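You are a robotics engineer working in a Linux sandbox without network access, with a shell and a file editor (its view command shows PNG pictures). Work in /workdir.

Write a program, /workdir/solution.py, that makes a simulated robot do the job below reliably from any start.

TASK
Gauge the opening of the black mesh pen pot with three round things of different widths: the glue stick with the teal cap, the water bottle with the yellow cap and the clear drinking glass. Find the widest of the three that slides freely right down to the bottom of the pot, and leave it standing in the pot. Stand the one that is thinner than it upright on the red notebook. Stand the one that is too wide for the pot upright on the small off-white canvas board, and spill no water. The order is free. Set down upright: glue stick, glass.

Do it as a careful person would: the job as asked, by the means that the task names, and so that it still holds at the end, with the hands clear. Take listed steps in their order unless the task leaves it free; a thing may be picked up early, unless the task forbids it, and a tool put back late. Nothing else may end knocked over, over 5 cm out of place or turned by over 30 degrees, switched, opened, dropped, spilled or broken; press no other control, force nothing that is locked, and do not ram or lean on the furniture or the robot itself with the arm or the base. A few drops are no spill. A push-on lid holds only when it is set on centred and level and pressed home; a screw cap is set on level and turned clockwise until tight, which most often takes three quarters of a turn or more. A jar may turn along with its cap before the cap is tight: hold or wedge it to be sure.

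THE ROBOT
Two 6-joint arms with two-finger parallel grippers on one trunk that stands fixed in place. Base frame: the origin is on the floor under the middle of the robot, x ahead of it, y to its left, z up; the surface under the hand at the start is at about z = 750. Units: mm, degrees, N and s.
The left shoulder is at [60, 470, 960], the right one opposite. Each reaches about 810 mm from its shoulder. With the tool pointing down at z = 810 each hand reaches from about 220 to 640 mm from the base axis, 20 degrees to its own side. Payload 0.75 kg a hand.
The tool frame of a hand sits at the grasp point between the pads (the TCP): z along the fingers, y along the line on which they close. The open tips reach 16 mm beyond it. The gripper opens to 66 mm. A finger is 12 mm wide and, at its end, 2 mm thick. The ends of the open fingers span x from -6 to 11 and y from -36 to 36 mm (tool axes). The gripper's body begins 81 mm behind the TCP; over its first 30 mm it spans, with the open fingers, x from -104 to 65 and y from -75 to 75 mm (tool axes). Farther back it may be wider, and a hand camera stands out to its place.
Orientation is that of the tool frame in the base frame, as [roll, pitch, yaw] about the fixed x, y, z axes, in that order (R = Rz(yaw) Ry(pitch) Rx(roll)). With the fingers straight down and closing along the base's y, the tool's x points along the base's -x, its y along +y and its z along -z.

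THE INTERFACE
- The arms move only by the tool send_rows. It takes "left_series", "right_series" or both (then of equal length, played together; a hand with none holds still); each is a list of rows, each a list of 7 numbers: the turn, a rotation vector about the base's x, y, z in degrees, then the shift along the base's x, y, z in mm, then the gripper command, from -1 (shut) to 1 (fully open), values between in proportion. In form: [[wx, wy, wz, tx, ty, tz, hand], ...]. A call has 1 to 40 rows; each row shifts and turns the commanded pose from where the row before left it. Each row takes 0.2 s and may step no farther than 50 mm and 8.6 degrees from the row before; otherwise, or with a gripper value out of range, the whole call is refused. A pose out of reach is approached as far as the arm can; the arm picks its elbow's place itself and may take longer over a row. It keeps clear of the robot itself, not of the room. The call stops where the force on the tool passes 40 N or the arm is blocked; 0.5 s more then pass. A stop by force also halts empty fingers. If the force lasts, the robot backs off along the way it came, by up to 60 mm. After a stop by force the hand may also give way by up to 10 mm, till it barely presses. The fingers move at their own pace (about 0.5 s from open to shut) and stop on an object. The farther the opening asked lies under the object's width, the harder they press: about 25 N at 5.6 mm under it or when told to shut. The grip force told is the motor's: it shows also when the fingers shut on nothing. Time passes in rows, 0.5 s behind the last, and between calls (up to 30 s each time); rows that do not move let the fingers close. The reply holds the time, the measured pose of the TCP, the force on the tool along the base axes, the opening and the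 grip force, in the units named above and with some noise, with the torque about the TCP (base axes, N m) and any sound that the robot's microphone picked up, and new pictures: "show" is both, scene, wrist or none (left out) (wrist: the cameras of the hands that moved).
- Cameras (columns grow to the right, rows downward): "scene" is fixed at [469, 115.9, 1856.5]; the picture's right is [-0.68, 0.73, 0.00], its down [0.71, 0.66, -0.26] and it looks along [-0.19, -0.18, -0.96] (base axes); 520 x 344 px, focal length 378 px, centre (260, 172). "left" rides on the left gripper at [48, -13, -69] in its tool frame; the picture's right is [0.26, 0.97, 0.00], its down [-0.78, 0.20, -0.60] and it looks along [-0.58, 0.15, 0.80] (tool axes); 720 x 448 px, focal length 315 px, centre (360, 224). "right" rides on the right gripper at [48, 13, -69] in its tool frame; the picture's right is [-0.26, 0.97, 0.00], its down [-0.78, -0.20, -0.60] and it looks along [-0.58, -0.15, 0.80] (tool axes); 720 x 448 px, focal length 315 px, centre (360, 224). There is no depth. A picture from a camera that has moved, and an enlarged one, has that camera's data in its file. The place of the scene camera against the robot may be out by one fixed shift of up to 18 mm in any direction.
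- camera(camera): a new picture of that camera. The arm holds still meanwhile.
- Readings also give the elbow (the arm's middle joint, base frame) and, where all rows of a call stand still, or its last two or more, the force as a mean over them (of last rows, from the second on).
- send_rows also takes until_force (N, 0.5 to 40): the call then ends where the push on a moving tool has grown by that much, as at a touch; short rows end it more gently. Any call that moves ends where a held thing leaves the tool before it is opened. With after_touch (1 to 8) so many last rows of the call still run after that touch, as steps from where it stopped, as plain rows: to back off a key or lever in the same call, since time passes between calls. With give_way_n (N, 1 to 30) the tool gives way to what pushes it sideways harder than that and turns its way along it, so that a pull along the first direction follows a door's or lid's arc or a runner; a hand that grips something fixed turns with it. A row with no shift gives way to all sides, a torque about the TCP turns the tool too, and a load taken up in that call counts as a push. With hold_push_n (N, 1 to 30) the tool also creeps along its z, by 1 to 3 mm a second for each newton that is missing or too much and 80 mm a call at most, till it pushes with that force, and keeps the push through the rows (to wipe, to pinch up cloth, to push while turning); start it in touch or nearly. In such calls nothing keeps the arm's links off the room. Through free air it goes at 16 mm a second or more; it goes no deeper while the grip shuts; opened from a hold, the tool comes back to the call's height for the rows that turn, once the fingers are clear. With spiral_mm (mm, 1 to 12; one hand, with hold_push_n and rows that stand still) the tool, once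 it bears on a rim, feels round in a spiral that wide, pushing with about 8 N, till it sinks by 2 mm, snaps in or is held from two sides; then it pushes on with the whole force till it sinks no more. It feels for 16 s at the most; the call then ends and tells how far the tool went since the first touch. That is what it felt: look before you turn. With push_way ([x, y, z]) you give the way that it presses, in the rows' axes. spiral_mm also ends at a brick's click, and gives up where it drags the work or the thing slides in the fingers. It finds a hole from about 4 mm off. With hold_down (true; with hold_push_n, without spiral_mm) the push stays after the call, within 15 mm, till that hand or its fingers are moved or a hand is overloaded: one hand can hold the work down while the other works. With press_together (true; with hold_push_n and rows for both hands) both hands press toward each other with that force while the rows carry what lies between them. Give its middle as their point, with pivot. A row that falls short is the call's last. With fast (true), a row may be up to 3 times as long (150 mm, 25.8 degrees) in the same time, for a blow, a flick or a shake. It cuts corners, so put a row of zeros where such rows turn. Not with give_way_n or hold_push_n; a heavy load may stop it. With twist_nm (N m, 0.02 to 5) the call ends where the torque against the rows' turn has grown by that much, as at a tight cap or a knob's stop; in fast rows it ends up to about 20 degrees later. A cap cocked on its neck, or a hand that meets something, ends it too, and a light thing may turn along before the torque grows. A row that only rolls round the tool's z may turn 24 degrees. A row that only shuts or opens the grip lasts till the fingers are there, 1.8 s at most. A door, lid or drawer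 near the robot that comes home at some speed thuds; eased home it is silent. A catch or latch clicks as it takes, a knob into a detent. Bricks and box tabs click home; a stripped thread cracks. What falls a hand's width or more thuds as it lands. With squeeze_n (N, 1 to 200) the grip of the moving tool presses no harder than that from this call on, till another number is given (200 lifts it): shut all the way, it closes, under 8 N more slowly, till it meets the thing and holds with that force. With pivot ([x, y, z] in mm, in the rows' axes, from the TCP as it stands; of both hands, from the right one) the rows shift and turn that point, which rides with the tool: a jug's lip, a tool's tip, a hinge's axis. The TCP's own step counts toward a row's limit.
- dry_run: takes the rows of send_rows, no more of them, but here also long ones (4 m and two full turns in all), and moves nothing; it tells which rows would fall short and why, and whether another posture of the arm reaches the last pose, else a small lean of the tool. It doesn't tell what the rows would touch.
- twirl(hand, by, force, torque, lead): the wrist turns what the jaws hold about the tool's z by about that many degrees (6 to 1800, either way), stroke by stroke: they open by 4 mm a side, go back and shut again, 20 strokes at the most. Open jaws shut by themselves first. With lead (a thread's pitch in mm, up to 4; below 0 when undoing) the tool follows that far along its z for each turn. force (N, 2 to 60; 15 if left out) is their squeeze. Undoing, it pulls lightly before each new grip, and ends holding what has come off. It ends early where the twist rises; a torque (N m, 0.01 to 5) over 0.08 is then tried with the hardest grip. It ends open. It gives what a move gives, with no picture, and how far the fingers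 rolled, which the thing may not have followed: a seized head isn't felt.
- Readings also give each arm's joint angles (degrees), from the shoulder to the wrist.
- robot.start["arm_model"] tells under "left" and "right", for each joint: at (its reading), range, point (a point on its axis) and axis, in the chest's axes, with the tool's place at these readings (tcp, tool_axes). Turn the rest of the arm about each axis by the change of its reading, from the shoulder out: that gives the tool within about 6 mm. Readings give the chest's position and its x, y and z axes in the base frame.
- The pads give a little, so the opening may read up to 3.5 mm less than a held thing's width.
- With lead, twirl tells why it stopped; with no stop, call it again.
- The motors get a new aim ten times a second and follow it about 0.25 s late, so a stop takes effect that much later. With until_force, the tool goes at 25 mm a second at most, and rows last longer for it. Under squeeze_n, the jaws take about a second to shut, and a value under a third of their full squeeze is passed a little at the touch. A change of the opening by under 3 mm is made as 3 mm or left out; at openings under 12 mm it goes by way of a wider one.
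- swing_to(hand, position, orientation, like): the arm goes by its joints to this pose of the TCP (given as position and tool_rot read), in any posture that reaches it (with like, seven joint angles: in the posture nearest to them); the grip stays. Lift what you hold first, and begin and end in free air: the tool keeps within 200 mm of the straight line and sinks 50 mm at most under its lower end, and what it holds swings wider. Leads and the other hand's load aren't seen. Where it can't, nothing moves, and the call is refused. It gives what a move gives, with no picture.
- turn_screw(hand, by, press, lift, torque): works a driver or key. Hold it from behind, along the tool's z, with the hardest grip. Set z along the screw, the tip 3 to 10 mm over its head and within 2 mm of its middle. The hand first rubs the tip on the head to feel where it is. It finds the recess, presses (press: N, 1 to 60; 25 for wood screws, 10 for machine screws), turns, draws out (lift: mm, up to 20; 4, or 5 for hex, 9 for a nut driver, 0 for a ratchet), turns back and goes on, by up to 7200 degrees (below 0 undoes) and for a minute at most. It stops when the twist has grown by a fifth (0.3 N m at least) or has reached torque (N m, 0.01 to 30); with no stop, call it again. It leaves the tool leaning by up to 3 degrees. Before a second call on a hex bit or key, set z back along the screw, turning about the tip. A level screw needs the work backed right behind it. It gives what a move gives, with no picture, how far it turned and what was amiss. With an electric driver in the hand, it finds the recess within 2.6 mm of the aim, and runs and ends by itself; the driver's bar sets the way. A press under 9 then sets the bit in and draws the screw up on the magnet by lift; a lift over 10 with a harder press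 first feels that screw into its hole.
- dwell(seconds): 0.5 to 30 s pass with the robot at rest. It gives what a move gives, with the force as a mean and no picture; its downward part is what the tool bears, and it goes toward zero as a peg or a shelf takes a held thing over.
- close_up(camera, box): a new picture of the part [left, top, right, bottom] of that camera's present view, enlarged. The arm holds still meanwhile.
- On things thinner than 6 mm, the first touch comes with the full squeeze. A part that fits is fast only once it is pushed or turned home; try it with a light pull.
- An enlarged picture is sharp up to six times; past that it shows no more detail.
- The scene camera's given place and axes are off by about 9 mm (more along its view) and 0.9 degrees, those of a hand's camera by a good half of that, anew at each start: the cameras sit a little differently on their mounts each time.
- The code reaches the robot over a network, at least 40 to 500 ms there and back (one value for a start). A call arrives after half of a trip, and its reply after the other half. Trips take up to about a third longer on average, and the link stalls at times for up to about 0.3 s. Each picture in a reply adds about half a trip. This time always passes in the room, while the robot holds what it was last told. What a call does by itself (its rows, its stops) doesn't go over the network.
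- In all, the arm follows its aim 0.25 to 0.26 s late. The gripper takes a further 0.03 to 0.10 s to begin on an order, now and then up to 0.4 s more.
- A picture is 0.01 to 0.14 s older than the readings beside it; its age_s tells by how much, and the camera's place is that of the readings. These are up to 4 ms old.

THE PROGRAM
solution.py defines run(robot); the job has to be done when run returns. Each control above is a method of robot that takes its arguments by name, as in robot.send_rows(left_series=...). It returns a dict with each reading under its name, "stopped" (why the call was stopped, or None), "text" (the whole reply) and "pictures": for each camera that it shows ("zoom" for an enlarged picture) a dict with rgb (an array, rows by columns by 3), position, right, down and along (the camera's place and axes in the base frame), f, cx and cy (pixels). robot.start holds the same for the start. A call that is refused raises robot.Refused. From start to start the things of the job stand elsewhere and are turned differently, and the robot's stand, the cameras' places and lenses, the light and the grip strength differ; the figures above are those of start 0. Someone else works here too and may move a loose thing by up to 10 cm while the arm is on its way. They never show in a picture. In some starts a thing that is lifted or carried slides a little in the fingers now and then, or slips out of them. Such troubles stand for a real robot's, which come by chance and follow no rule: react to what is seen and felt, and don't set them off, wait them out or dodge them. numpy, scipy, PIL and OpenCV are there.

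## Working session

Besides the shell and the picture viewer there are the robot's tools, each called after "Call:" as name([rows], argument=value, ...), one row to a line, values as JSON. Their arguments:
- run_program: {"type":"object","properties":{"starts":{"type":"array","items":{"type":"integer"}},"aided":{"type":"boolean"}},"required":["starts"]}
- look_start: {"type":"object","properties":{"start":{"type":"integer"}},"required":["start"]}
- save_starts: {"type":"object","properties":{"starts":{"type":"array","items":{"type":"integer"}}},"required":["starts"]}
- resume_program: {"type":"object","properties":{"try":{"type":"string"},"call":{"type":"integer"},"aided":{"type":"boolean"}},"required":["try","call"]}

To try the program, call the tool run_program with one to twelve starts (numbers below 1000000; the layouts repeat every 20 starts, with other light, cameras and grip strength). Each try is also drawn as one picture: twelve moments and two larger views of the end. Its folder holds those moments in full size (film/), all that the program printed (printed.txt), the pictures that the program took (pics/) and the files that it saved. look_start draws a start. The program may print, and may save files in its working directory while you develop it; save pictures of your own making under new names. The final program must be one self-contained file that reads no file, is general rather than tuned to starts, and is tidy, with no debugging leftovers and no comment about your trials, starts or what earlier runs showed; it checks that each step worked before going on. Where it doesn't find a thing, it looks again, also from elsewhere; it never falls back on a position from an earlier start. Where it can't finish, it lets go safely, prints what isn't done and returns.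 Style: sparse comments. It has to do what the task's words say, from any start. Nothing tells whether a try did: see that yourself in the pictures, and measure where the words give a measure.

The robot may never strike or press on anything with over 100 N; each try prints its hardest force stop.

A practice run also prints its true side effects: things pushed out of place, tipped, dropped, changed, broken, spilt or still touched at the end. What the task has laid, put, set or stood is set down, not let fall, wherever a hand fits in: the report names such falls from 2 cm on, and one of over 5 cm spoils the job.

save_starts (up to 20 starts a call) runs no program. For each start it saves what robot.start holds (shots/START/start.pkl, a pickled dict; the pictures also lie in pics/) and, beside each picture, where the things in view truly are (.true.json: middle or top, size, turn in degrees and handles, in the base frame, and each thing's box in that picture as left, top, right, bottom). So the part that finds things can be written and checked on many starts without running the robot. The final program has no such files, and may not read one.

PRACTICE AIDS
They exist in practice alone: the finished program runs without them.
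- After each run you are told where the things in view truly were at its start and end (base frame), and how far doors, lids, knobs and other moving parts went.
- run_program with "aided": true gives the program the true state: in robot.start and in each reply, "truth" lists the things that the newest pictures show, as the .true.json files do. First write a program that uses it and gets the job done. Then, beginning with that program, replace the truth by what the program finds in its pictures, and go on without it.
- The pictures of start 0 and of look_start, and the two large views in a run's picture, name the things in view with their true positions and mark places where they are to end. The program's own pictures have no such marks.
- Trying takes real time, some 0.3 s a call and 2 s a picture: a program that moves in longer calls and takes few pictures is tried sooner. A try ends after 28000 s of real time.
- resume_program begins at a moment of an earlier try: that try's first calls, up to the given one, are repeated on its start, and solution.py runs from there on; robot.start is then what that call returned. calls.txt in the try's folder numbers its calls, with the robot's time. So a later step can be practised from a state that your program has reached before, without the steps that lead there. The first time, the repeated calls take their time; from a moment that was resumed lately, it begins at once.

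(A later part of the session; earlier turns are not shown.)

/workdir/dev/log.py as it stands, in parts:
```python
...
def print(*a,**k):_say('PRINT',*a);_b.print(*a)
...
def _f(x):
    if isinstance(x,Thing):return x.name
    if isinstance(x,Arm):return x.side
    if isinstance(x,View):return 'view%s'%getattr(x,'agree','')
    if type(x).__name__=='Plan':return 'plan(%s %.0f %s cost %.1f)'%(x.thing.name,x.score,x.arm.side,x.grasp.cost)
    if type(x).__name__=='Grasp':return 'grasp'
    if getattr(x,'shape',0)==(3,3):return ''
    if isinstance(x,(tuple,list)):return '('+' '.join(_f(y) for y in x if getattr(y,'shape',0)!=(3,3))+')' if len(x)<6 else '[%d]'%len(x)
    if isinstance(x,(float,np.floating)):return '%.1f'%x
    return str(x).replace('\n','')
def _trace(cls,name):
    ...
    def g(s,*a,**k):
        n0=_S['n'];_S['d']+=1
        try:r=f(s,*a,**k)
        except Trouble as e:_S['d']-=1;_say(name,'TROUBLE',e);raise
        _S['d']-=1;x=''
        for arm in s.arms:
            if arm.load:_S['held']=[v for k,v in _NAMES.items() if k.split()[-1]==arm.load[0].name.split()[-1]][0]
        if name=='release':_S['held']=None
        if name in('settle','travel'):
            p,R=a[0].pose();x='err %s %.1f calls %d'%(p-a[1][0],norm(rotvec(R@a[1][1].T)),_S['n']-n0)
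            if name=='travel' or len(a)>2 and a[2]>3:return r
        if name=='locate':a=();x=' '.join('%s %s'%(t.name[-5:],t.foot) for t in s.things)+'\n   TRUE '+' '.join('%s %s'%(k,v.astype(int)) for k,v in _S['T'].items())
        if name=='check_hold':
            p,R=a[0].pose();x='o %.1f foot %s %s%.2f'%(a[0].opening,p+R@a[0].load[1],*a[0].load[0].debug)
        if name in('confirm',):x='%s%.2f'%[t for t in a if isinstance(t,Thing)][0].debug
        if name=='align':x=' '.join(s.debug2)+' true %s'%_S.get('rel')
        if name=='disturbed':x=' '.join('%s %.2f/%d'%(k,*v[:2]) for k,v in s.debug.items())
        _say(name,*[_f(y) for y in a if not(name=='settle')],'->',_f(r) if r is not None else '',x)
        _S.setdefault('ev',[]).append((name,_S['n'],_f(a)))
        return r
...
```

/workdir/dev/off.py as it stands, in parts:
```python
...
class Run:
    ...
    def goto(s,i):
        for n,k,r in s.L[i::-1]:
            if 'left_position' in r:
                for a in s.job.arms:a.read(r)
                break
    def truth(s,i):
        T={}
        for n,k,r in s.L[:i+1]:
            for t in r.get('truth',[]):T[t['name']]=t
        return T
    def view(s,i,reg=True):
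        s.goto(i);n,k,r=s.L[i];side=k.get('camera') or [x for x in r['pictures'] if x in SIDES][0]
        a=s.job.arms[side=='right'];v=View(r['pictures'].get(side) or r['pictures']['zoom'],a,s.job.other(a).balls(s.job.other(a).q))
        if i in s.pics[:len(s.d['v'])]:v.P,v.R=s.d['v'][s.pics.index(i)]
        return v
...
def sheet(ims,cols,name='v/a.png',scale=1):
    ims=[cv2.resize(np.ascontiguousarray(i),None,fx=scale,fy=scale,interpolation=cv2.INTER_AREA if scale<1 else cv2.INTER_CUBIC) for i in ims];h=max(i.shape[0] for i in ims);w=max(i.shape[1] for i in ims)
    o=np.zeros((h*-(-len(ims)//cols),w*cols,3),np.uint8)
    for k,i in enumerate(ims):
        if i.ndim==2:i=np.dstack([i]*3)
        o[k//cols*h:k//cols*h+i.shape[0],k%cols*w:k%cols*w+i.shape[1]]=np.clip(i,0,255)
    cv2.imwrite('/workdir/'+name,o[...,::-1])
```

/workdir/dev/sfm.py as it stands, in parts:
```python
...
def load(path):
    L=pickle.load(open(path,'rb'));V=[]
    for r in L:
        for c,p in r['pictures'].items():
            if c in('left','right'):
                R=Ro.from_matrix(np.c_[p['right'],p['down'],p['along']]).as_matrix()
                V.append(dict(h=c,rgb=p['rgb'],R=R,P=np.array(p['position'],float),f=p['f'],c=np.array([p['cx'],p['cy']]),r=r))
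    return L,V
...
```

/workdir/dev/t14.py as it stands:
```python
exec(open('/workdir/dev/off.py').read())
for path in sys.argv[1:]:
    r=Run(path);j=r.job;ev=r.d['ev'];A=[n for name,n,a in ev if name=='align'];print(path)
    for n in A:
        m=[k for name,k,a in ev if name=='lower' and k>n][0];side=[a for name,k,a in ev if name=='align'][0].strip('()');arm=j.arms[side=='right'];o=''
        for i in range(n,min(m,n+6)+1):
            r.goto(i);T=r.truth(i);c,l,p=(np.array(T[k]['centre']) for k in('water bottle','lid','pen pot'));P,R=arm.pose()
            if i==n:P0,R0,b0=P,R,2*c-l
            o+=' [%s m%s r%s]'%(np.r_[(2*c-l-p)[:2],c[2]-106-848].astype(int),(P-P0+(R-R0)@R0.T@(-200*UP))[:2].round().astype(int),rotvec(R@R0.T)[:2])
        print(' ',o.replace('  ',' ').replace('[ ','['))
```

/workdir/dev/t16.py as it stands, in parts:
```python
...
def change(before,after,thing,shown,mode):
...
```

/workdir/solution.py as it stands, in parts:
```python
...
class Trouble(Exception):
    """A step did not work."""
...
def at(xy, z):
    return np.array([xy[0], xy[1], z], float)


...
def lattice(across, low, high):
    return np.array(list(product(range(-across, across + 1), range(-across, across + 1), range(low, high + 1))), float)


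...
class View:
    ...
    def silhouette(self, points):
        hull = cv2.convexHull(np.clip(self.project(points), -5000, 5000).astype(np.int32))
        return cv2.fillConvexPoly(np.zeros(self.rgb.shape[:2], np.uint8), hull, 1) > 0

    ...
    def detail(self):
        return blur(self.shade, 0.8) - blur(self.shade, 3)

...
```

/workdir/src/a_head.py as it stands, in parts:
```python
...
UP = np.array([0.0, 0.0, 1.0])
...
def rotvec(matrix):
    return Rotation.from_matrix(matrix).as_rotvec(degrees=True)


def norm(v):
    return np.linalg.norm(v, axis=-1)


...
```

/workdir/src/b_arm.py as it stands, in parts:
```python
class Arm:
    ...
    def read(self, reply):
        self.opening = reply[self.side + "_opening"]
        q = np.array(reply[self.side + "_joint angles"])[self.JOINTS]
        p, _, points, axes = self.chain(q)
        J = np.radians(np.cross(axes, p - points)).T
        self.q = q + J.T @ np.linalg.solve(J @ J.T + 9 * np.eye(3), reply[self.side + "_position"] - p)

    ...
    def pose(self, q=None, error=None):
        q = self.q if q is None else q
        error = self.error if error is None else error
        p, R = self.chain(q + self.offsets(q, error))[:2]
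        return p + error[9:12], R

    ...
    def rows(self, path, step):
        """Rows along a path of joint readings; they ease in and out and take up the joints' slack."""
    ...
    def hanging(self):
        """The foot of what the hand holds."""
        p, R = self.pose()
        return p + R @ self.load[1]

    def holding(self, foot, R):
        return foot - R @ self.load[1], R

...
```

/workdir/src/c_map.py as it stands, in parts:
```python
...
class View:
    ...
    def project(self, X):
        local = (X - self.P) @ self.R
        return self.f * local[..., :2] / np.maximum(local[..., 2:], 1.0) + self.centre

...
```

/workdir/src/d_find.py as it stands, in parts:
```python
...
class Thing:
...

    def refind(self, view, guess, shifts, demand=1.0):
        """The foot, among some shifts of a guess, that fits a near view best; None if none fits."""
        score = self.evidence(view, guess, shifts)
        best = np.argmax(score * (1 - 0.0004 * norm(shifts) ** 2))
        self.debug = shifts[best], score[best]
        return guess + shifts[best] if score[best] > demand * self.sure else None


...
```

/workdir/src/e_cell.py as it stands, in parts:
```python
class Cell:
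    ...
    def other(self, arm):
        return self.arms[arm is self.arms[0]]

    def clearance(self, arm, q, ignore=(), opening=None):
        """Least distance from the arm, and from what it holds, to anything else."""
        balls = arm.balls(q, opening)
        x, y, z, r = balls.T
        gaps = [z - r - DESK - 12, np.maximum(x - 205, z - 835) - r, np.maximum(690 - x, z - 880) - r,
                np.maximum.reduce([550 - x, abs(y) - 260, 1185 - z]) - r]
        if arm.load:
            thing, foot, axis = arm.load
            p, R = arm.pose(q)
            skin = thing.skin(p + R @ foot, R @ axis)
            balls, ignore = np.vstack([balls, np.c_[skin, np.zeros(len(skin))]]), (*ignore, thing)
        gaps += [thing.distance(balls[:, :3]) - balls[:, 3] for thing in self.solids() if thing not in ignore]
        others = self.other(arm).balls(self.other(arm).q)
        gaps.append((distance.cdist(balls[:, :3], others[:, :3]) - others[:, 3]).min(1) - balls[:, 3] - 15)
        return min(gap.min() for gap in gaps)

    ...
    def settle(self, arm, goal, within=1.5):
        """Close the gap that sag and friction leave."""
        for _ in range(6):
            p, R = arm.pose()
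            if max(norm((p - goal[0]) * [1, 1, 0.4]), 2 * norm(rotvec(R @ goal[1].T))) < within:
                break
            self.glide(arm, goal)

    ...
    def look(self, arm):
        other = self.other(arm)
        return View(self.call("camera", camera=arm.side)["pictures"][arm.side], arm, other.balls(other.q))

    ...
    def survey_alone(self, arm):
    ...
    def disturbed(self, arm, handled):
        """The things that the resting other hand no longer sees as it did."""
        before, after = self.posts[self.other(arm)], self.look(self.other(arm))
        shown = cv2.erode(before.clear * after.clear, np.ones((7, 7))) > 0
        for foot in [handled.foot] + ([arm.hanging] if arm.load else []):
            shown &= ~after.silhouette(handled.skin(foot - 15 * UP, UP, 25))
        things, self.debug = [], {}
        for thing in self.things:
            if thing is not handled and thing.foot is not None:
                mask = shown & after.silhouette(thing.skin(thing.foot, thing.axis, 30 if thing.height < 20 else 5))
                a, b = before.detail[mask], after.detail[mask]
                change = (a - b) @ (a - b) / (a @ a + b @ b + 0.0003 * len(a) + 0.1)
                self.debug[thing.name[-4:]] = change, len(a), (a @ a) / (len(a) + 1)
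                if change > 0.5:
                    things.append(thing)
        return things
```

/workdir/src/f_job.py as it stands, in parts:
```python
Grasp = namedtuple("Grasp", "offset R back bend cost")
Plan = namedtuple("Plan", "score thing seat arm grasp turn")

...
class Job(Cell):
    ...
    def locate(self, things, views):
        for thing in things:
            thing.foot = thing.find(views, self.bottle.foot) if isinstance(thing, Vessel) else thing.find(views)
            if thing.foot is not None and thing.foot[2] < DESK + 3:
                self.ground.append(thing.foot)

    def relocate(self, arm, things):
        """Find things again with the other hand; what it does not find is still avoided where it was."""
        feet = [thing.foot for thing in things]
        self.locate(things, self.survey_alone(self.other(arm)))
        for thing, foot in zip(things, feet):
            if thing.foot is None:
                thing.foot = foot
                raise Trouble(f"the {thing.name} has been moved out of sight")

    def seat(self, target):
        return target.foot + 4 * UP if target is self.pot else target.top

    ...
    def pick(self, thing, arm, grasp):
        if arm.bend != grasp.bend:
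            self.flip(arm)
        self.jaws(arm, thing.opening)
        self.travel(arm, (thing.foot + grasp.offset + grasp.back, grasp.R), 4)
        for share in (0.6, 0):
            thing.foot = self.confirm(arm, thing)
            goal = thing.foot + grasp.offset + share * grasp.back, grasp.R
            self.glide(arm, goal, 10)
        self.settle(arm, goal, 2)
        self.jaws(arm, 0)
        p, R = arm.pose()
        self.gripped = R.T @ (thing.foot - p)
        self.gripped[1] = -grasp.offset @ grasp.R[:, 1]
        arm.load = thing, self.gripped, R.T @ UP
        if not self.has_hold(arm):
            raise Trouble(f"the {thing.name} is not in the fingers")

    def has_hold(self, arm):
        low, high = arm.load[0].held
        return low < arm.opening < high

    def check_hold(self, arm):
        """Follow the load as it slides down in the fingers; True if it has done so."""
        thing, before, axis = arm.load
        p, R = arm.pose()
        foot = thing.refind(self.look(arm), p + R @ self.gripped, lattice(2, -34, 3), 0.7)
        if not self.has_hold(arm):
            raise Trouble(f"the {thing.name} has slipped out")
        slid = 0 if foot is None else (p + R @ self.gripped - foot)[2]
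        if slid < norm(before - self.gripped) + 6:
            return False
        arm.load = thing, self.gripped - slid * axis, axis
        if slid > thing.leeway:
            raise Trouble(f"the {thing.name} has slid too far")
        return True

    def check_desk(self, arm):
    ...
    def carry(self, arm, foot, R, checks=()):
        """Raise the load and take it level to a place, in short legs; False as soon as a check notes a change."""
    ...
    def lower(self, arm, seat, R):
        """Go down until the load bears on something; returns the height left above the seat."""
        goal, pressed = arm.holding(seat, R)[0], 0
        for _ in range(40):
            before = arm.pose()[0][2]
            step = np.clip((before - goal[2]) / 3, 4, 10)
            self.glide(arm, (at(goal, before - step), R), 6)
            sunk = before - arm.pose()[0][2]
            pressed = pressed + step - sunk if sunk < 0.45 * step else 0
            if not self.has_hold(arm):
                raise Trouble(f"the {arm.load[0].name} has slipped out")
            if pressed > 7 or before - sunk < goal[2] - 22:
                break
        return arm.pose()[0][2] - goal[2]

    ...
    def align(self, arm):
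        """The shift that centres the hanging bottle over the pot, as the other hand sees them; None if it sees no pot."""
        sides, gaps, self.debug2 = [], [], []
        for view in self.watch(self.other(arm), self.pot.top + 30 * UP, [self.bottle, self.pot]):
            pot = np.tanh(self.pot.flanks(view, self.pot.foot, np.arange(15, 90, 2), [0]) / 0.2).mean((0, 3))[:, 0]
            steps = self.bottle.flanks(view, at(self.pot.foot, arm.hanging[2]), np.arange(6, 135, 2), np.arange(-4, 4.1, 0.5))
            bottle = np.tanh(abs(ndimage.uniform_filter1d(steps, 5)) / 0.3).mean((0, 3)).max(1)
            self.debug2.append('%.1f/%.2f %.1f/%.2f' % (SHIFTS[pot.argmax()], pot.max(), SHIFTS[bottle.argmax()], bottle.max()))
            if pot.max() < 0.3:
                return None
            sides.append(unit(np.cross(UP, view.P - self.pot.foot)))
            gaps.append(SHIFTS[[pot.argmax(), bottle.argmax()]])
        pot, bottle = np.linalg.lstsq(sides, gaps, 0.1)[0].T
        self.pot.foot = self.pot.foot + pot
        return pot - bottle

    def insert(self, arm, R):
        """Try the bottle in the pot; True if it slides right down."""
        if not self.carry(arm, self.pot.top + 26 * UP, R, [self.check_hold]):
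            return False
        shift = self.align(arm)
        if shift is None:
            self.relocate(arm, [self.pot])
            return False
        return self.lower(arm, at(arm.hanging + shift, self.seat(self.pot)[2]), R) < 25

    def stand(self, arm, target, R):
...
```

```bash
cd /workdir && python3 dev/t14.py runs/015_* runs/016_start10[1246] runs/016_start15 | cut -c1-330; sed -n 135,175p runs/016_start104/out.txt | cut -c1-200
```

```text
runs/015_start12
   [[-3 -3 21] m[0 0] r[0. 0.]] [[-3 -3 21] m[0 0] r[0. 0.]] [[-5 -6 10] m[-2 -2] r[-0.3 0.1]] [[-5 -4 -1] m[-2 -1] r[-0.1 0.5]] [[-3 -2 -10] m[0 1] r[0.1 -0.6]] [[-2 -3 -19] m[0 0] r[0.1 0. ]] [[-2 -2 -29] m[0 0] r[0.1 0. ]]
runs/015_start13
   [[1 -7 24] m[0 0] r[0. 0.]] [[3 -7 24] m[0 0] r[0. 0.]] [[3 -8 14] m[0 -1] r[0.1 -0.2]] [[1 -7 3] m[0 0] r[-0.1 0. ]] [[1 -7 -3] m[0 1] r[0.3 0.1]] [[1 -4 -4] m[1 3] r[0.8 -1.1]]
   [[-5 -6 20] m[0 0] r[0. 0.]] [[-5 -6 20] m[0 0] r[0. 0.]] [[-4 -7 18] m[0 0] r[0.4 -0.5]]
   [[-3 -3 24] m[0 0] r[0. 0.]] [[-3 -3 24] m[0 0] r[0. 0.]] [[-5 -5 19] m[-1 -1] r[0.2 -0.1]] [[-6 -2 10] m[-1 1] r[0. -0.2]] [[-7 -3 -2] m[-2 -1] r[-0.4 -0.1]] [[-3 -4 -10] m[1 0] r[0.3 0. ]] [[-4 -1 -22] m[-2 0] r[-0.3 0.1]]
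runs/015_start15
   [[1 -2 20] m[0 0] r[0. 0.]] [[1 -2 20] m[0 0] r[0. 0.]] [[-1 -1 8] m[-1 2] r[0.4 0.2]] [[1 -1 -1] m[1 1] r[-0. -0.]] [[0 -4 -10] m[-1 -1] r[-0.2 0.1]] [[-1 -2 -21] m[-1 1] r[0.2 -0.2]] [[2 -1 -30] m[1 1] r[0. -0.1]]
runs/015_start16
   [[-2 5 20] m[0 0] r[0. 0.]] [[-2 5 20] m[0 0] r[0. 0.]] [[-4 4 9] m[-1 -2] r[-0.5 0.2]] [[-4 5 -1] m[-3 0] r[-0.1 0.2]] [[0 7 -4] m[1 3] r[0.9 -0.3]] [[-2 7 -5] m[1 4] r[1.1 -0.4]]
   [[-4 0 28] m[0 0] r[0. 0.]] [[-4 0 28] m[0 0] r[0. 0.]] [[-7 -4 14] m[-3 -3] r[-0.4 0.5]] [[-7 -1 3] m[-2 1] r[0. 0.3]] [[-4 -2 -4] m[0 0] r[-0. -0.]] [[-5 -1 -15] m[0 -1] r[-0.2 0.1]] [[-3 -1 -27] m[0 0] r[0. -0.2]]
runs/015_start18
   [[0 8 28] m[0 0] r[0. 0.]] [[0 8 28] m[0 0] r[0. 0.]] [[1 8 19] m[1 -1] r[0.2 -0. ]] [[-1 8 8] m[0 0] r[0. 0.2]] [[-1 6 -2] m[0 -2] r[-0.5 -0.2]] [[2 7 -4] m[2 3] r[1.1 -0.3]]
   [[-1 0 26] m[0 0] r[0. 0.]] [[0 0 26] m[0 0] r[0. 0.]] [[0 -3 18] m[1 -2] r[-0.2 0.3]] [[0 -1 7] m[1 -1] r[-0. -0.1]] [[-1 1 -3] m[0 1] r[0.2 -0. ]] [[-2 -1 -14] m[0 -1] r[-0.1 -0.1]] [[-2 -3 -23] m[-1 -2] r[-0.2 -0. ]]
runs/015_start19
   [[-4 7 21] m[0 0] r[0. 0.]] [[-4 9 21] m[0 0] r[0. 0.]] [[-5 9 11] m[-1 0] r[-0. -0.1]] [[-4 6 1] m[0 -1] r[-0.1 -0.2]] [[-3 3 -9] m[1 -1] r[-0.3 -0. ]] [[-4  3 -20] m[0 -1] r[-0.1 -0. ]] [[-2  4 -30] m[1 0] r[0.4 0.1]]
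runs/016_start101
   [[-10 -7 24] m[0 0] r[0. 0.]] [[-7 -5 15] m[3 2] r[0.1 0.4]] [[-5 -3 3] m[5 4] r[0.3 0.1]] [[-4 -3 -5] m[7 4] r[-0.1 0.3]] [[-6 -4 -5] m[8 -1] r[-0.9 -0.5]]
   [[-17 -2 27] m[0 0] r[0. 0.]] [[-1 -4 22] m[15 -3] r[-0.4 -0.5]] [[-1 -3 11] m[16 -1] r[-0.3 -0.4]] [[-1 0 2] m[16 2] r[0.2 0. ]] [[-3 -3 -8] m[14 -2] r[-0.2 -0.2]] [[-3 -4 -18] m[13 -2] r[-0.1 0.2]] [[0 -3 -27] m[15 -2] r[-0.4 -0.1]]
runs/016_start102
   [[4 7 32] m[0 0] r[0. 0.]] [[-2 -2 14] m[-6 -8] r[-0.9 0.5]] [[0 0 13] m[-4 -5] r[0.8 -0.6]]
   [[3 6 41] m[0 0] r[0. 0.]] [[-5 -3 23] m[-9 -10] r[-1.4 1. ]] [[-4 1 25] m[-6 -4] r[0. -0.3]]
   [[2 3 34] m[0 0] r[0. 0.]] [[-1 -1 25] m[-3 -3] r[0.3 0.4]] [[-2 0 17] m[-4 -2] r[0.2 -0.1]] [[-2 -1 9] m[-4 -2] r[0.5 0. ]] [[-2 0 -4] m[-3 -2] r[0.2 0.1]] [[-2 -1 -13] m[-2 -2] r[0.1 0.1]] [[-1  0 -22] m[-4 -2] r[0.2 0.2]]
runs/016_start104
   [[2 2 28] m[0 0] r[0. 0.]] [[2 1 20] m[-1 -3] r[-0.  0.2]] [[0 3 7] m[-5 -1] r[0.2 0.6]] [[3 3 -4] m[-2 0] r[0.3 0.5]] [[5 4 -5] m[4 -3] r[-0.4 -0.8]]
   [[2 12 29] m[0 0] r[0. 0.]] [[3 0 23] m[1 -11] r[-0.6 -0.5]] [[1 1 13] m[-1 -11] r[-0.6 0. ]] [[2 2 3] m[0 -10] r[-0.1 -0. ]] [[3 3 -8] m[0 -9] r[0.1 -0. ]] [[3  1 -17] m[1 -9] r[-0.4 0.1]] [[4  1 -27] m[1 -11] r[-0.4 -0.3]]
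runs/016_start106
   [[-1 2 30] m[0 0] r[0. 0.]] [[0 2 19] m[1 -1] r[0.1 0.5]] [[0 1 10] m[2 -2] r[-0.1 0.4]] [[-1 2 0] m[1 -1] r[0. 0.4]] [[1  1 -10] m[1 -2] r[0.1 0.3]] [[0  3 -20] m[1 1] r[0.3 0.6]] [[0  2 -30] m[1 -1] r[-0.1 0.6]]
runs/016_start15
   [[1 1 24] m[0 0] r[0. 0.]] [[0 -4 13] m[1 -5] r[-1.1 -0.1]] [[2 -2 2] m[2 -3] r[-0.6 -0.2]] [[-1 1 -7] m[1 -1] r[-0.3 0.1]] [[-1  2 -17] m[0 0] r[-0.4 -0.1]] [[-1 -1 -25] m[0 -3] r[-0.7 -0.3]] [[-2  1 -36] m[-1 -1] r[-0.2 0.3]]
 646 c292  lower left [489.5  13.7 754. ]  -> 88.0 
 649 c293      ~ bottle [487  12 858   2] 
 649 c293      ~ pot [484  11 750   0] MOVED 1
 649 c294   check_hold left -> False o 26.5 foot [492.4  12.5 858.3] [1. 0. 3.]0.15
 652 c295      ~ bottle [485  18 874   2] 
 652 c296   check_hold left -> False o 26.5 foot [490.4  18.2 874.9] [0. 0. 3.]0.15
 652 c296  carry left [490.1  17.3 874. ]  (<bound method _trace.<locals>.g of <<run_path>.Job object at 0x7f506c8312b0>>) -> True 
 660 c301       ~ bottle [485  19 876   2] 
 660 c301   watch right [490.1  17.3 878. ] (water bottle pen pot) -> (view view) 
 660 c301  align left -> [  0.5 -10.4   0. ] -0.5/0.61 -10.5/0.67 -0.5/0.79 -3.0/0.41 true [ -2. -12.]
 663 c302      ~ bottle [485   9 869   2] 
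 665 c303      ~ bottle [484   9 860   2] 
 667 c304      ~ bottle [485   9 849   2] 
 669 c305      ~ bottle [485  10 838   2] 
 671 c306      ~ bottle [486  10 830   2] 
 673 c307      ~ bottle [486   9 819   2] 
 675 c308      ~ bottle [485   9 810   2] 
 677 c309      ~ bottle [485   9 800   2] 
 679 c310      ~ bottle [485   9 790   2] 
 681 c311      ~ bottle [485  10 778   2] 
 683 c312      ~ bottle [486  11 771   2] 
 684 c313      ~ bottle [486   9 765   2] 
 686 c314      ~ bottle [484   9 760   2] 
 688 c315      ~ bottle [485   7 758   2] 
 690 c316      ~ bottle [486  10 753   2] 
 693 c318  lower left [490.7   9.1 754. ]  -> -0.2 
 696 c319      ~ bottle [502  22 753   2] 
 696 c319      ~ pot [501  23 750   0] MOVED 20
 700 c320      ~ bottle [507  22 754   0] 
 700 c320      ~ pot [504  22 750   0] MOVED 3
 700 c320  release left ->  
 700 c320 deliver plan(water bottle 35 left cost 0.0) ->  
 720 c325 flip left ->  
 777 c354 locate ->  stick [420.8 433.  760.3] ottle [509.4  28.7 753.4] glass [ 356.1 -347.   750. ] n pot [511.  28. 750.] ebook [415. 432. 750.] board [ 359. -348.  750.]
   TRUE stick [419 428 763   0] book [415 431 750   0] bottle [507  22 754   0] pot [504  22 750   0] glass [ 350 -353  753    0] board [ 355 -354  750    0]
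```

```bash
cd /workdir && cat > dev/t17.py <<'E'
exec(open('/workdir/dev/off.py').read())
r=Run('runs/'+sys.argv[1]);a,b=int(sys.argv[2]),int(sys.argv[3]);side=sys.argv[4];arm=r.job.arms[side=='right']
for i in range(a,b+1):
    n,k,x=r.L[i]
    if side+'_position' not in x:continue
    r.goto(i);T=r.truth(i);P,R=arm.pose();rows=np.array(k.get(side+'_series',[[0]*7]))
    print(i,n,len(rows),'cmd',rows[:,:6].sum(0),'P',P,'R',rotvec(R@R0.T) if i>a else '','F',np.array(x[side+'_force']),'o',x[side+'_opening'],*[np.array(T[t]['centre']).round().astype(int) for t in sys.argv[5:]])
    if i==a:R0=R
E
python3 dev/t17.py 016_start104 313 321 left "water bottle" lid "pen pot"; ls runs/016_start104 runs/016_start104/film; cat runs/016_start104/printed.txt | head -30
```

```text
313 send_rows 5 cmd [-0.6 -0.6 -0.6  1.2 -5.   1.2] P [491.4   8.8 964.2] R  F [-9.2 12.2  2.1] o 26.5 [486   9 873] [485   6 977] [484  11 799]
314 send_rows 5 cmd [  0.8   0.7  -0.1  -3.5   3.2 -11.2] P [489.2   9.  959.1] R [ 0.1  0.1 -0.1] F [ 1.7 -2.1  1.3] o 26.5 [484   9 868] [483   6 972] [484  11 799]
315 send_rows 5 cmd [-0.8 -0.7  0.   3.9 -2.7  3.1] P [489.7   7.3 957.4] R [ 0.1 -0.1 -0.5] F [-11.5  11.3   2.3] o 26.5 [485   7 866] [483   4 970] [484  11 799]
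316 send_rows 5 cmd [  0.7   0.7   0.7  -1.2   5.3 -11.1] P [490.8  10.3 952.1] R [-0.  -0.1  0.1] F [ 1.5 -2.3  2. ] o 26.5 [486  10 861] [484   7 965] [484  11 799]
317 send_rows 5 cmd [-0.8 -0.5 -0.4  1.8 -4.5  3. ] P [492.1   8.8 952.1] R [-0.2 -0.1  0.1] F [-10.1  12.1   3.6] o 26.5 [487   9 861] [486   6 965] [484  11 799]
318 send_rows 5 cmd [  1.    0.8  -0.2  -4.2   3.3 -11. ] P [490.8   9.9 951.9] R [-0.7 -0.5 -0.2] F [ 5.3 -5.4  1.2] o 26.5 [487   9 861] [484   7 964] [485  11 799]
319 send_rows 3 cmd [0. 0. 0. 0. 0. 0.] P [490.8   9.8 952. ] R [-0.8 -0.5 -0.2] F [-1.   1.2  1.1] o 65.5 [502  22 861] [499  19 965] [501  23 799]
320 send_rows 16 cmd [ -1.4  -1.4  -0.  -50.7  55.2  29.8] P [439.6  63.9 965.4] R [-0.5 -0.4 -0.2] F [ 10.  -10.2  -8.7] o 65.5 [507  22 860] [507  22 964] [504  22 799]
321 send_rows 12 cmd [ -0.5  -0.5   0.1   1.2  -1.  106.8] P [ 441.2   62.  1066.5] R [-0.6 -0.7 -0.1] F [ -0.4  -0.3 -10.1] o 65.5 [507  22 860] [507  22 964] [504  22 799]
runs/016_start104:
calls.txt
film
film.png
log.pkl
map.pkl
out.txt
pics
printed.txt
solution.py

runs/016_start104/film:
00_0s.png
01_22s.png
02_46s.png
03_110s.png
04_146s.png
05_191s.png
06_244s.png
07_306s.png
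08_382s.png
09_514s.png
10_638s.png
11_778s.png
Looking again: the pen pot is not where it was
Looking again: the pen pot is not where it was
```

```bash
cd /workdir && cat > dev/t18.py <<'E'
exec(open('/workdir/dev/off.py').read())
ims=[]
for x in sys.argv[1:]:
    s,n=x.split(':');r=Run('runs/'+s);n=int(n);n=[i for i in r.pics if i<=n][-1];v=r.view(n);T=r.truth(n)
    u=v.project(np.array(T['lid']['centre'],float)-10*UP).astype(int);h=int(45*v.f/norm(v.P-T['lid']['centre']))
    im=cv2.getRectSubPix(v.rgb,(2*h,2*h),tuple(map(float,u)));ims.append(cv2.resize((255*(im/255)**0.6).astype(np.uint8),(400,400),interpolation=cv2.INTER_CUBIC)[::-1,::-1]);print(n,T['lid'])
sheet(ims,4)
E
python3 dev/t18.py 016_start104:296 016_start104:299 016_start104:301 016_start104:270 | cut -c1-400; grep -n "confirm.*bottle" runs/016_start104/out.txt | cut -c1-200
```

```text
296 {'name': 'lid', 'centre': [484.0, 14.0, 1086.0], 'size': [32.0, 32.0, 13.0], 'yaw': 88.0, 'tilt': 2, 'foot_top_z': [1079.0, 1093.0]}
298 {'name': 'lid', 'centre': [484.0, 15.0, 1086.0], 'size': [32.0, 32.0, 13.0], 'yaw': 88.0, 'tilt': 2, 'foot_top_z': [1079.0, 1093.0]}
301 {'name': 'lid', 'centre': [484.0, 15.0, 1087.0], 'size': [32.0, 32.0, 13.0], 'yaw': 88.0, 'tilt': 2, 'foot_top_z': [1080.0, 1094.0]}
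270 {'name': 'lid', 'centre': [353.0, -39.0, 960.0], 'size': [32.0, 32.0, 13.0], 'yaw': 76.0, 'tilt': 0, 'foot_top_z': [953.0, 966.0]}
101: 494 c225   confirm left water bottle -> [360.1 -37.3 749.6] [ 3. -4.  2.]0.34
113: 597 c268   confirm left water bottle -> [359.1 -36.4 749.9] [ 2. -3.  1.]0.34
115: 600 c271   confirm left water bottle -> [360.1 -37.4 749.9] [ 1. -1.  2.]0.33
```

View /workdir/v/a.png

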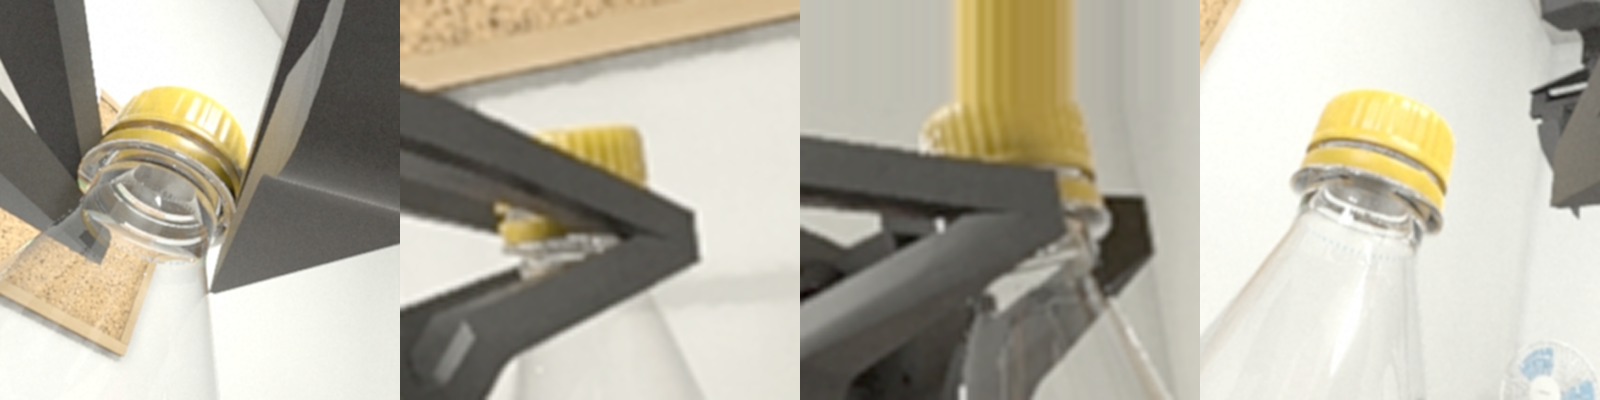

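```bash
cd /workdir && python3 - <<'E'
import re
def sub(path,a,b,n=1):
    s=open(path).read();assert s.count(a)>=1,(path,a);open(path,'w').write(s.replace(a,b) if n==0 else s.replace(a,b,n))
sub('src/b_arm.py','return p + R @ self.load[1]','return p + R @ self.load.foot')
sub('src/b_arm.py','foot - R @ self.load[1], R','foot - R @ self.load.foot, R')
sub('src/e_cell.py','''            thing, foot, axis = arm.load
            p, R = arm.pose(q)
            skin = thing.skin(p + R @ foot, R @ axis)
            balls, ignore = np.vstack([balls, np.c_[skin, np.zeros(len(skin))]]), (*ignore, thing)
''','''            p, R = arm.pose(q)
            skin = arm.load.thing.skin(p + R @ arm.load.foot, R @ arm.load.axis)
            balls, ignore = np.vstack([balls, np.c_[skin, np.zeros(len(skin))]]), (*ignore, arm.load.thing)
''')
s=open('src/e_cell.py').read();i=s.index('        things, self.debug = [], {}')
s=s[:i]+'''        things = [thing for thing in self.things if thing is not handled and thing.foot is not None]
        self.debug = {thing.name[-4:]: (thing.change(before, after, shown), 0) for thing in things}
        return [thing for thing in things if thing.change(before, after, shown) > 0.2]
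'''
open('src/e_cell.py','w').write(s)
sub('src/d_find.py','''    def refind(self''','''    def change(self, before, after, shown):
        """How much its part of the picture differs between two views from nearly one place, from 0 to about 1."""
        mask = shown & after.silhouette(self.skin(self.foot, self.axis, 30 if self.height < 20 else 5))
        middle = (self.foot + self.top) / 2
        pixels, b = np.argwhere(mask) + (before.project(middle) - after.project(middle))[::-1], after.detail[mask]
        patches = [ndimage.map_coordinates(before.detail, (pixels + shift).T, order=1)
                   for shift in product((-0.7, 0, 0.7), repeat=2)]
        return min((a - b) @ (a - b) / (a @ a + b @ b + 0.0003 * len(a) + 0.1) for a in patches)

    def refind(self''')
f='src/f_job.py'
sub(f,'Plan = namedtuple(','Load = namedtuple("Load", "thing foot axis gripped slid")\nPlan = namedtuple(')
sub(f,'''        self.gripped = R.T @ (thing.foot - p)
        self.gripped[1] = -grasp.offset @ grasp.R[:, 1]
        arm.load = thing, self.gripped, R.T @ UP
''','''        foot = R.T @ (thing.foot - p)
        foot[1] = -grasp.offset @ grasp.R[:, 1]
        arm.load = Load(thing, foot, R.T @ UP, foot, 0)
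''')
sub(f,'''        thing, before, axis = arm.load
        p, R = arm.pose()
        foot = thing.refind(self.look(arm), p + R @ self.gripped, lattice(2, -34, 3), 0.7)
        if not self.has_hold(arm):
            raise Trouble(f"the {thing.name} has slipped out")
        slid = 0 if foot is None else (p + R @ self.gripped - foot)[2]
        if slid < norm(before - self.gripped) + 6:
            return False
        arm.load = thing, self.gripped - slid * axis, axis
        if slid > thing.leeway:
            raise Trouble(f"the {thing.name} has slid too far")
        return True
''','''        load, (p, R) = arm.load, arm.pose()
        foot = load.thing.refind(self.look(arm), p + R @ load.gripped, lattice(2, -34, 3), 0.7)
        if not self.has_hold(arm):
            raise Trouble(f"the {load.thing.name} has slipped out")
        slid = 0 if foot is None else (p + R @ load.gripped - foot)[2]
        if slid < load.slid + 6:
            return False
        arm.load = load._replace(foot=load.foot - (slid - load.slid) * load.axis, slid=slid)
        if slid > load.thing.leeway:
            raise Trouble(f"the {load.thing.name} has slid too far")
        return True
''')
sub(f,'arm.load[0]','arm.load.thing',0)
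sub(f,'''        things = self.disturbed(arm, arm.load.thing)
        if things:
            self.relocate(arm, things)
        return bool(things)
''','''        things = self.disturbed(arm, arm.load.thing)
        return bool(things) and self.relocate(arm, things)
''')
sub(f,'''        """Find things again with the other hand; what it does not find is still avoided where it was."""
        feet = [thing.foot for thing in things]
        self.locate(things, self.survey_alone(self.other(arm)))
        for thing, foot in zip(things, feet):
            if thing.foot is None:
                thing.foot = foot
                raise Trouble(f"the {thing.name} has been moved out of sight")
''','''        """Find things again with the other hand; True if any has moved. One not found is avoided where it was."""
        feet = [thing.foot for thing in things]
        self.locate(things, self.survey_alone(self.other(arm)))
        lost = [thing.name for thing in things if thing.foot is None]
        for thing, foot in zip(things, feet):
            if thing.foot is None:
                thing.foot = foot
        if lost:
            raise Trouble(f"the {lost[0]} is out of sight")
        return any(norm(thing.foot - foot) > 10 for thing, foot in zip(things, feet))
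''')
sub(f,'pressed + step - sunk if sunk < 0.45 * step else 0','pressed + step - sunk if sunk < 0.45 * step else min(step - sunk, 0)')
sub(f,'''        """The shift that centres the hanging bottle over the pot, as the other hand sees them; None if it sees no pot."""''','''        """Measure where the hanging bottle and the pot are with the other hand's camera; False if it sees no pot."""''')
sub(f,'''            if pot.max() < 0.3:
                return None''','''            if pot.max() < 0.3:
                return False''')
sub(f,'''        pot, bottle = np.linalg.lstsq(sides, gaps, 0.1)[0].T
        self.pot.foot = self.pot.foot + pot
        return pot - bottle
''','''        self.pot.foot, bottle = self.pot.foot + np.linalg.lstsq(sides, gaps, 0.1)[0].T
        self.debug2.append(str((self.pot.foot - bottle)[:2]))
        arm.load = arm.load._replace(foot=arm.load.foot + arm.pose()[1].T @ at(bottle - arm.hanging, 0))
        return True
''')
sub(f,'''        if not self.carry(arm, self.pot.top + 26 * UP, R, [self.check_hold]):
            return False
        shift = self.align(arm)
        if shift is None:
            self.relocate(arm, [self.pot])
            return False
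        return self.lower(arm, at(arm.hanging + shift, self.seat(self.pot)[2]), R) < 25
''','''        if not self.carry(arm, self.pot.top + 26 * UP, R, [self.check_hold]):
            return False
        if not self.align(arm):
            self.relocate(arm, [self.pot])
            return False
        self.settle(arm, arm.holding(self.pot.top + 22 * UP, R), 2)
        return self.lower(arm, self.seat(self.pot), R) < 25
''')
sub('dev/log.py','arm.load[0].name','arm.load.thing.name')
sub('dev/log.py',"p+R@a[0].load[1],*a[0].load[0].debug","a[0].hanging,*a[0].load.thing.debug")
sub('dev/log.py',"'%s %.2f/%d'%(k,*v[:2])","'%s %.2f'%(k,v[0])")
sub('dev/log.py',"    if isinstance(x,Arm)","    if callable(x):return ''\n    if isinstance(x,Arm)")
E
grep -n "load" dev/sim.py; cat src/*.py dev/log.py > solution.py; python3 -c "import ast;ast.parse(open('solution.py').read())"; grep -n "load\[" src/*.py
```

```text
8:        for t in json.load(open(f'/workdir/shots/{s}/pics/000_{c}.true.json'))['things']:
29:        if arm.load and arm.load[0] is not s.bottle:s.hi=max(s.hi,arm.hanging[2]-750)
49:        j=Sim(pickle.load(open(f'/workdir/shots/{n%20}/start.pkl','rb')),T);t0=time.time()
```

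```bash
cd /workdir && grep -n -B22 -A12 "slipped out" runs/016_start102/out.txt | head -70 | cut -c1-150; grep -c "check_hold.* True" runs/01[3-6]*/out.txt | tr '\n' ' '
```

```text
63- 220 c117      ~ stick [320 331 770   1] 
64- 221 c118      ~ stick [320 333 765   1] 
65- 223 c119      ~ stick [320 333 763   1] 
66- 226 c121  lower left [327. 332. 763.]  -> -0.2 
67- 226 c122  disturbed left glue stick -> () ttle 0.50/8560 lass 0.44/6016  pot 0.32/2238 book 0.26/1873 oard 0.49/2488
68- 232 c124  release left ->  
69- 232 c124 deliver plan(glue stick 33 left cost 2.2) ->  
70- 298 c156 locate ->  stick [326.7 329.7 762.9] ottle [459.3 -73.  750.7] glass [ 443.1 -168.9  750. ] n pot [419.3  95.  750. ] ebook [327. 332. 75
71-   TRUE stick [320 333 763   1] book [321 336 750   0] bottle [458 -67 750   0] pot [417 100 750   0] glass [ 443 -162  750    0] board [ 367 -397 
72- 298 c156 choose (glass water bottle) 0 -> plan(glass 33 right cost 2.2) 
73- 313 c161    disturbed right glass -> () tick 0.24/530 ttle 0.08/2624  pot 0.15/5466 book 0.19/15039 oard 0.05/1980
74- 313 c161   confirm right glass -> [ 443.1 -166.9  750. ] [0. 2. 0.]0.39
75- 316 c164    disturbed right glass -> () tick 0.26/527 ttle 0.08/2059  pot 0.15/5464 book 0.20/15039 oard 0.05/1546
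76- 316 c164   confirm right glass -> [ 441.1 -168.9  750. ] [-2. -2.  3.]0.37
77- 319 c165   settle ->  err [-0.3 -0.9  1.1] 0.3 calls 0
78- 320 c166      ~ glass [ 440 -162  750    1] MOVED 3
79- 320 c166  pick glass right grasp ->  
80- 323 c167      ~ glass [ 440 -164  766    1] 
81- 323 c168   check_hold right -> True o 4.0 foot [ 439.4 -171.8  753.7] [  1.   2. -13.]0.28
82- 323 c168  carry right [ 363. -404.  776.]  (<bound method _trace.<locals>.g of <<run_path>.Job object at 0x7fb49936d2b0>> <bound method Job.check_
83- 325 c169      ~ glass [ 440 -181  745   22] 
84- 325 c170       ~ glass [ 443 -162  769    1] 
85: 325 c170   check_hold TROUBLE the glass has slipped out
86: 325 c170  carry TROUBLE the glass has slipped out
87: 325 c170 deliver TROUBLE the glass has slipped out
88: 325 c170 PRINT Looking again: the glass has slipped out
89- 327 c171      ~ glass [ 446 -167  750    0] 
90- 331 c172  release right ->  
91- 331 c172 put_down right ->  
92- 396 c204 locate ->  stick [327.6 329.7 762.8] ottle [459.6 -73.1 750.4] glass [ 447. -174.  750.] n pot [419.3  95.  750. ] ebook [327. 332. 750.]
93-   TRUE stick [320 333 763   1] book [321 336 750   0] bottle [458 -67 750   0] pot [417 100 750   0] glass [ 446 -167  750    0] board [ 367 -397 
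94- 396 c204 choose (glass water bottle) 1 -> plan(glass 33 right cost 1.5) 
95- 410 c209    disturbed right glass -> () tick 0.02/664 ttle 0.03/2337  pot 0.04/5443 book 0.02/15482 oard 0.02/2075
96- 410 c209   confirm right glass -> [ 448. -175.  750.] [ 1. -1.  3.]0.35
97- 413 c212    disturbed right glass -> () tick 0.04/664 ttle 0.03/1883  pot 0.04/5468 book 0.02/15482 oard 0.01/1829
98- 413 c212   confirm right glass -> [ 446. -171.  750.] [-2.  4. -2.]0.34
99- 416 c213   settle ->  err [0.8 0.1 2.4] 0.6 calls 0
100- 417 c214      ~ glass [ 446 -165  750    1] MOVED 2
runs/013_start10/out.txt:0 runs/013_start11/out.txt:0 runs/013_start6/out.txt:0 runs/013_start7/out.txt:0 runs/013_start8/out.txt:0 runs/013_start9/out.txt:0 runs/014_start0/out.txt:0 runs/014_start3/out.txt:0 runs/015_start12/out.txt:0 runs/015_start13/out.txt:0 runs/015_start15/out.txt:0 runs/015_start16/out.txt:0 runs/015_start18/out.txt:0 runs/015_start19/out.txt:0 runs/016_start101/out.txt:0 runs/016_start102/out.txt:3 runs/016_start104/out.txt:1 runs/016_start105/out.txt:0 runs/016_start106/out.txt:0 runs/016_start15/out.txt:1 
```

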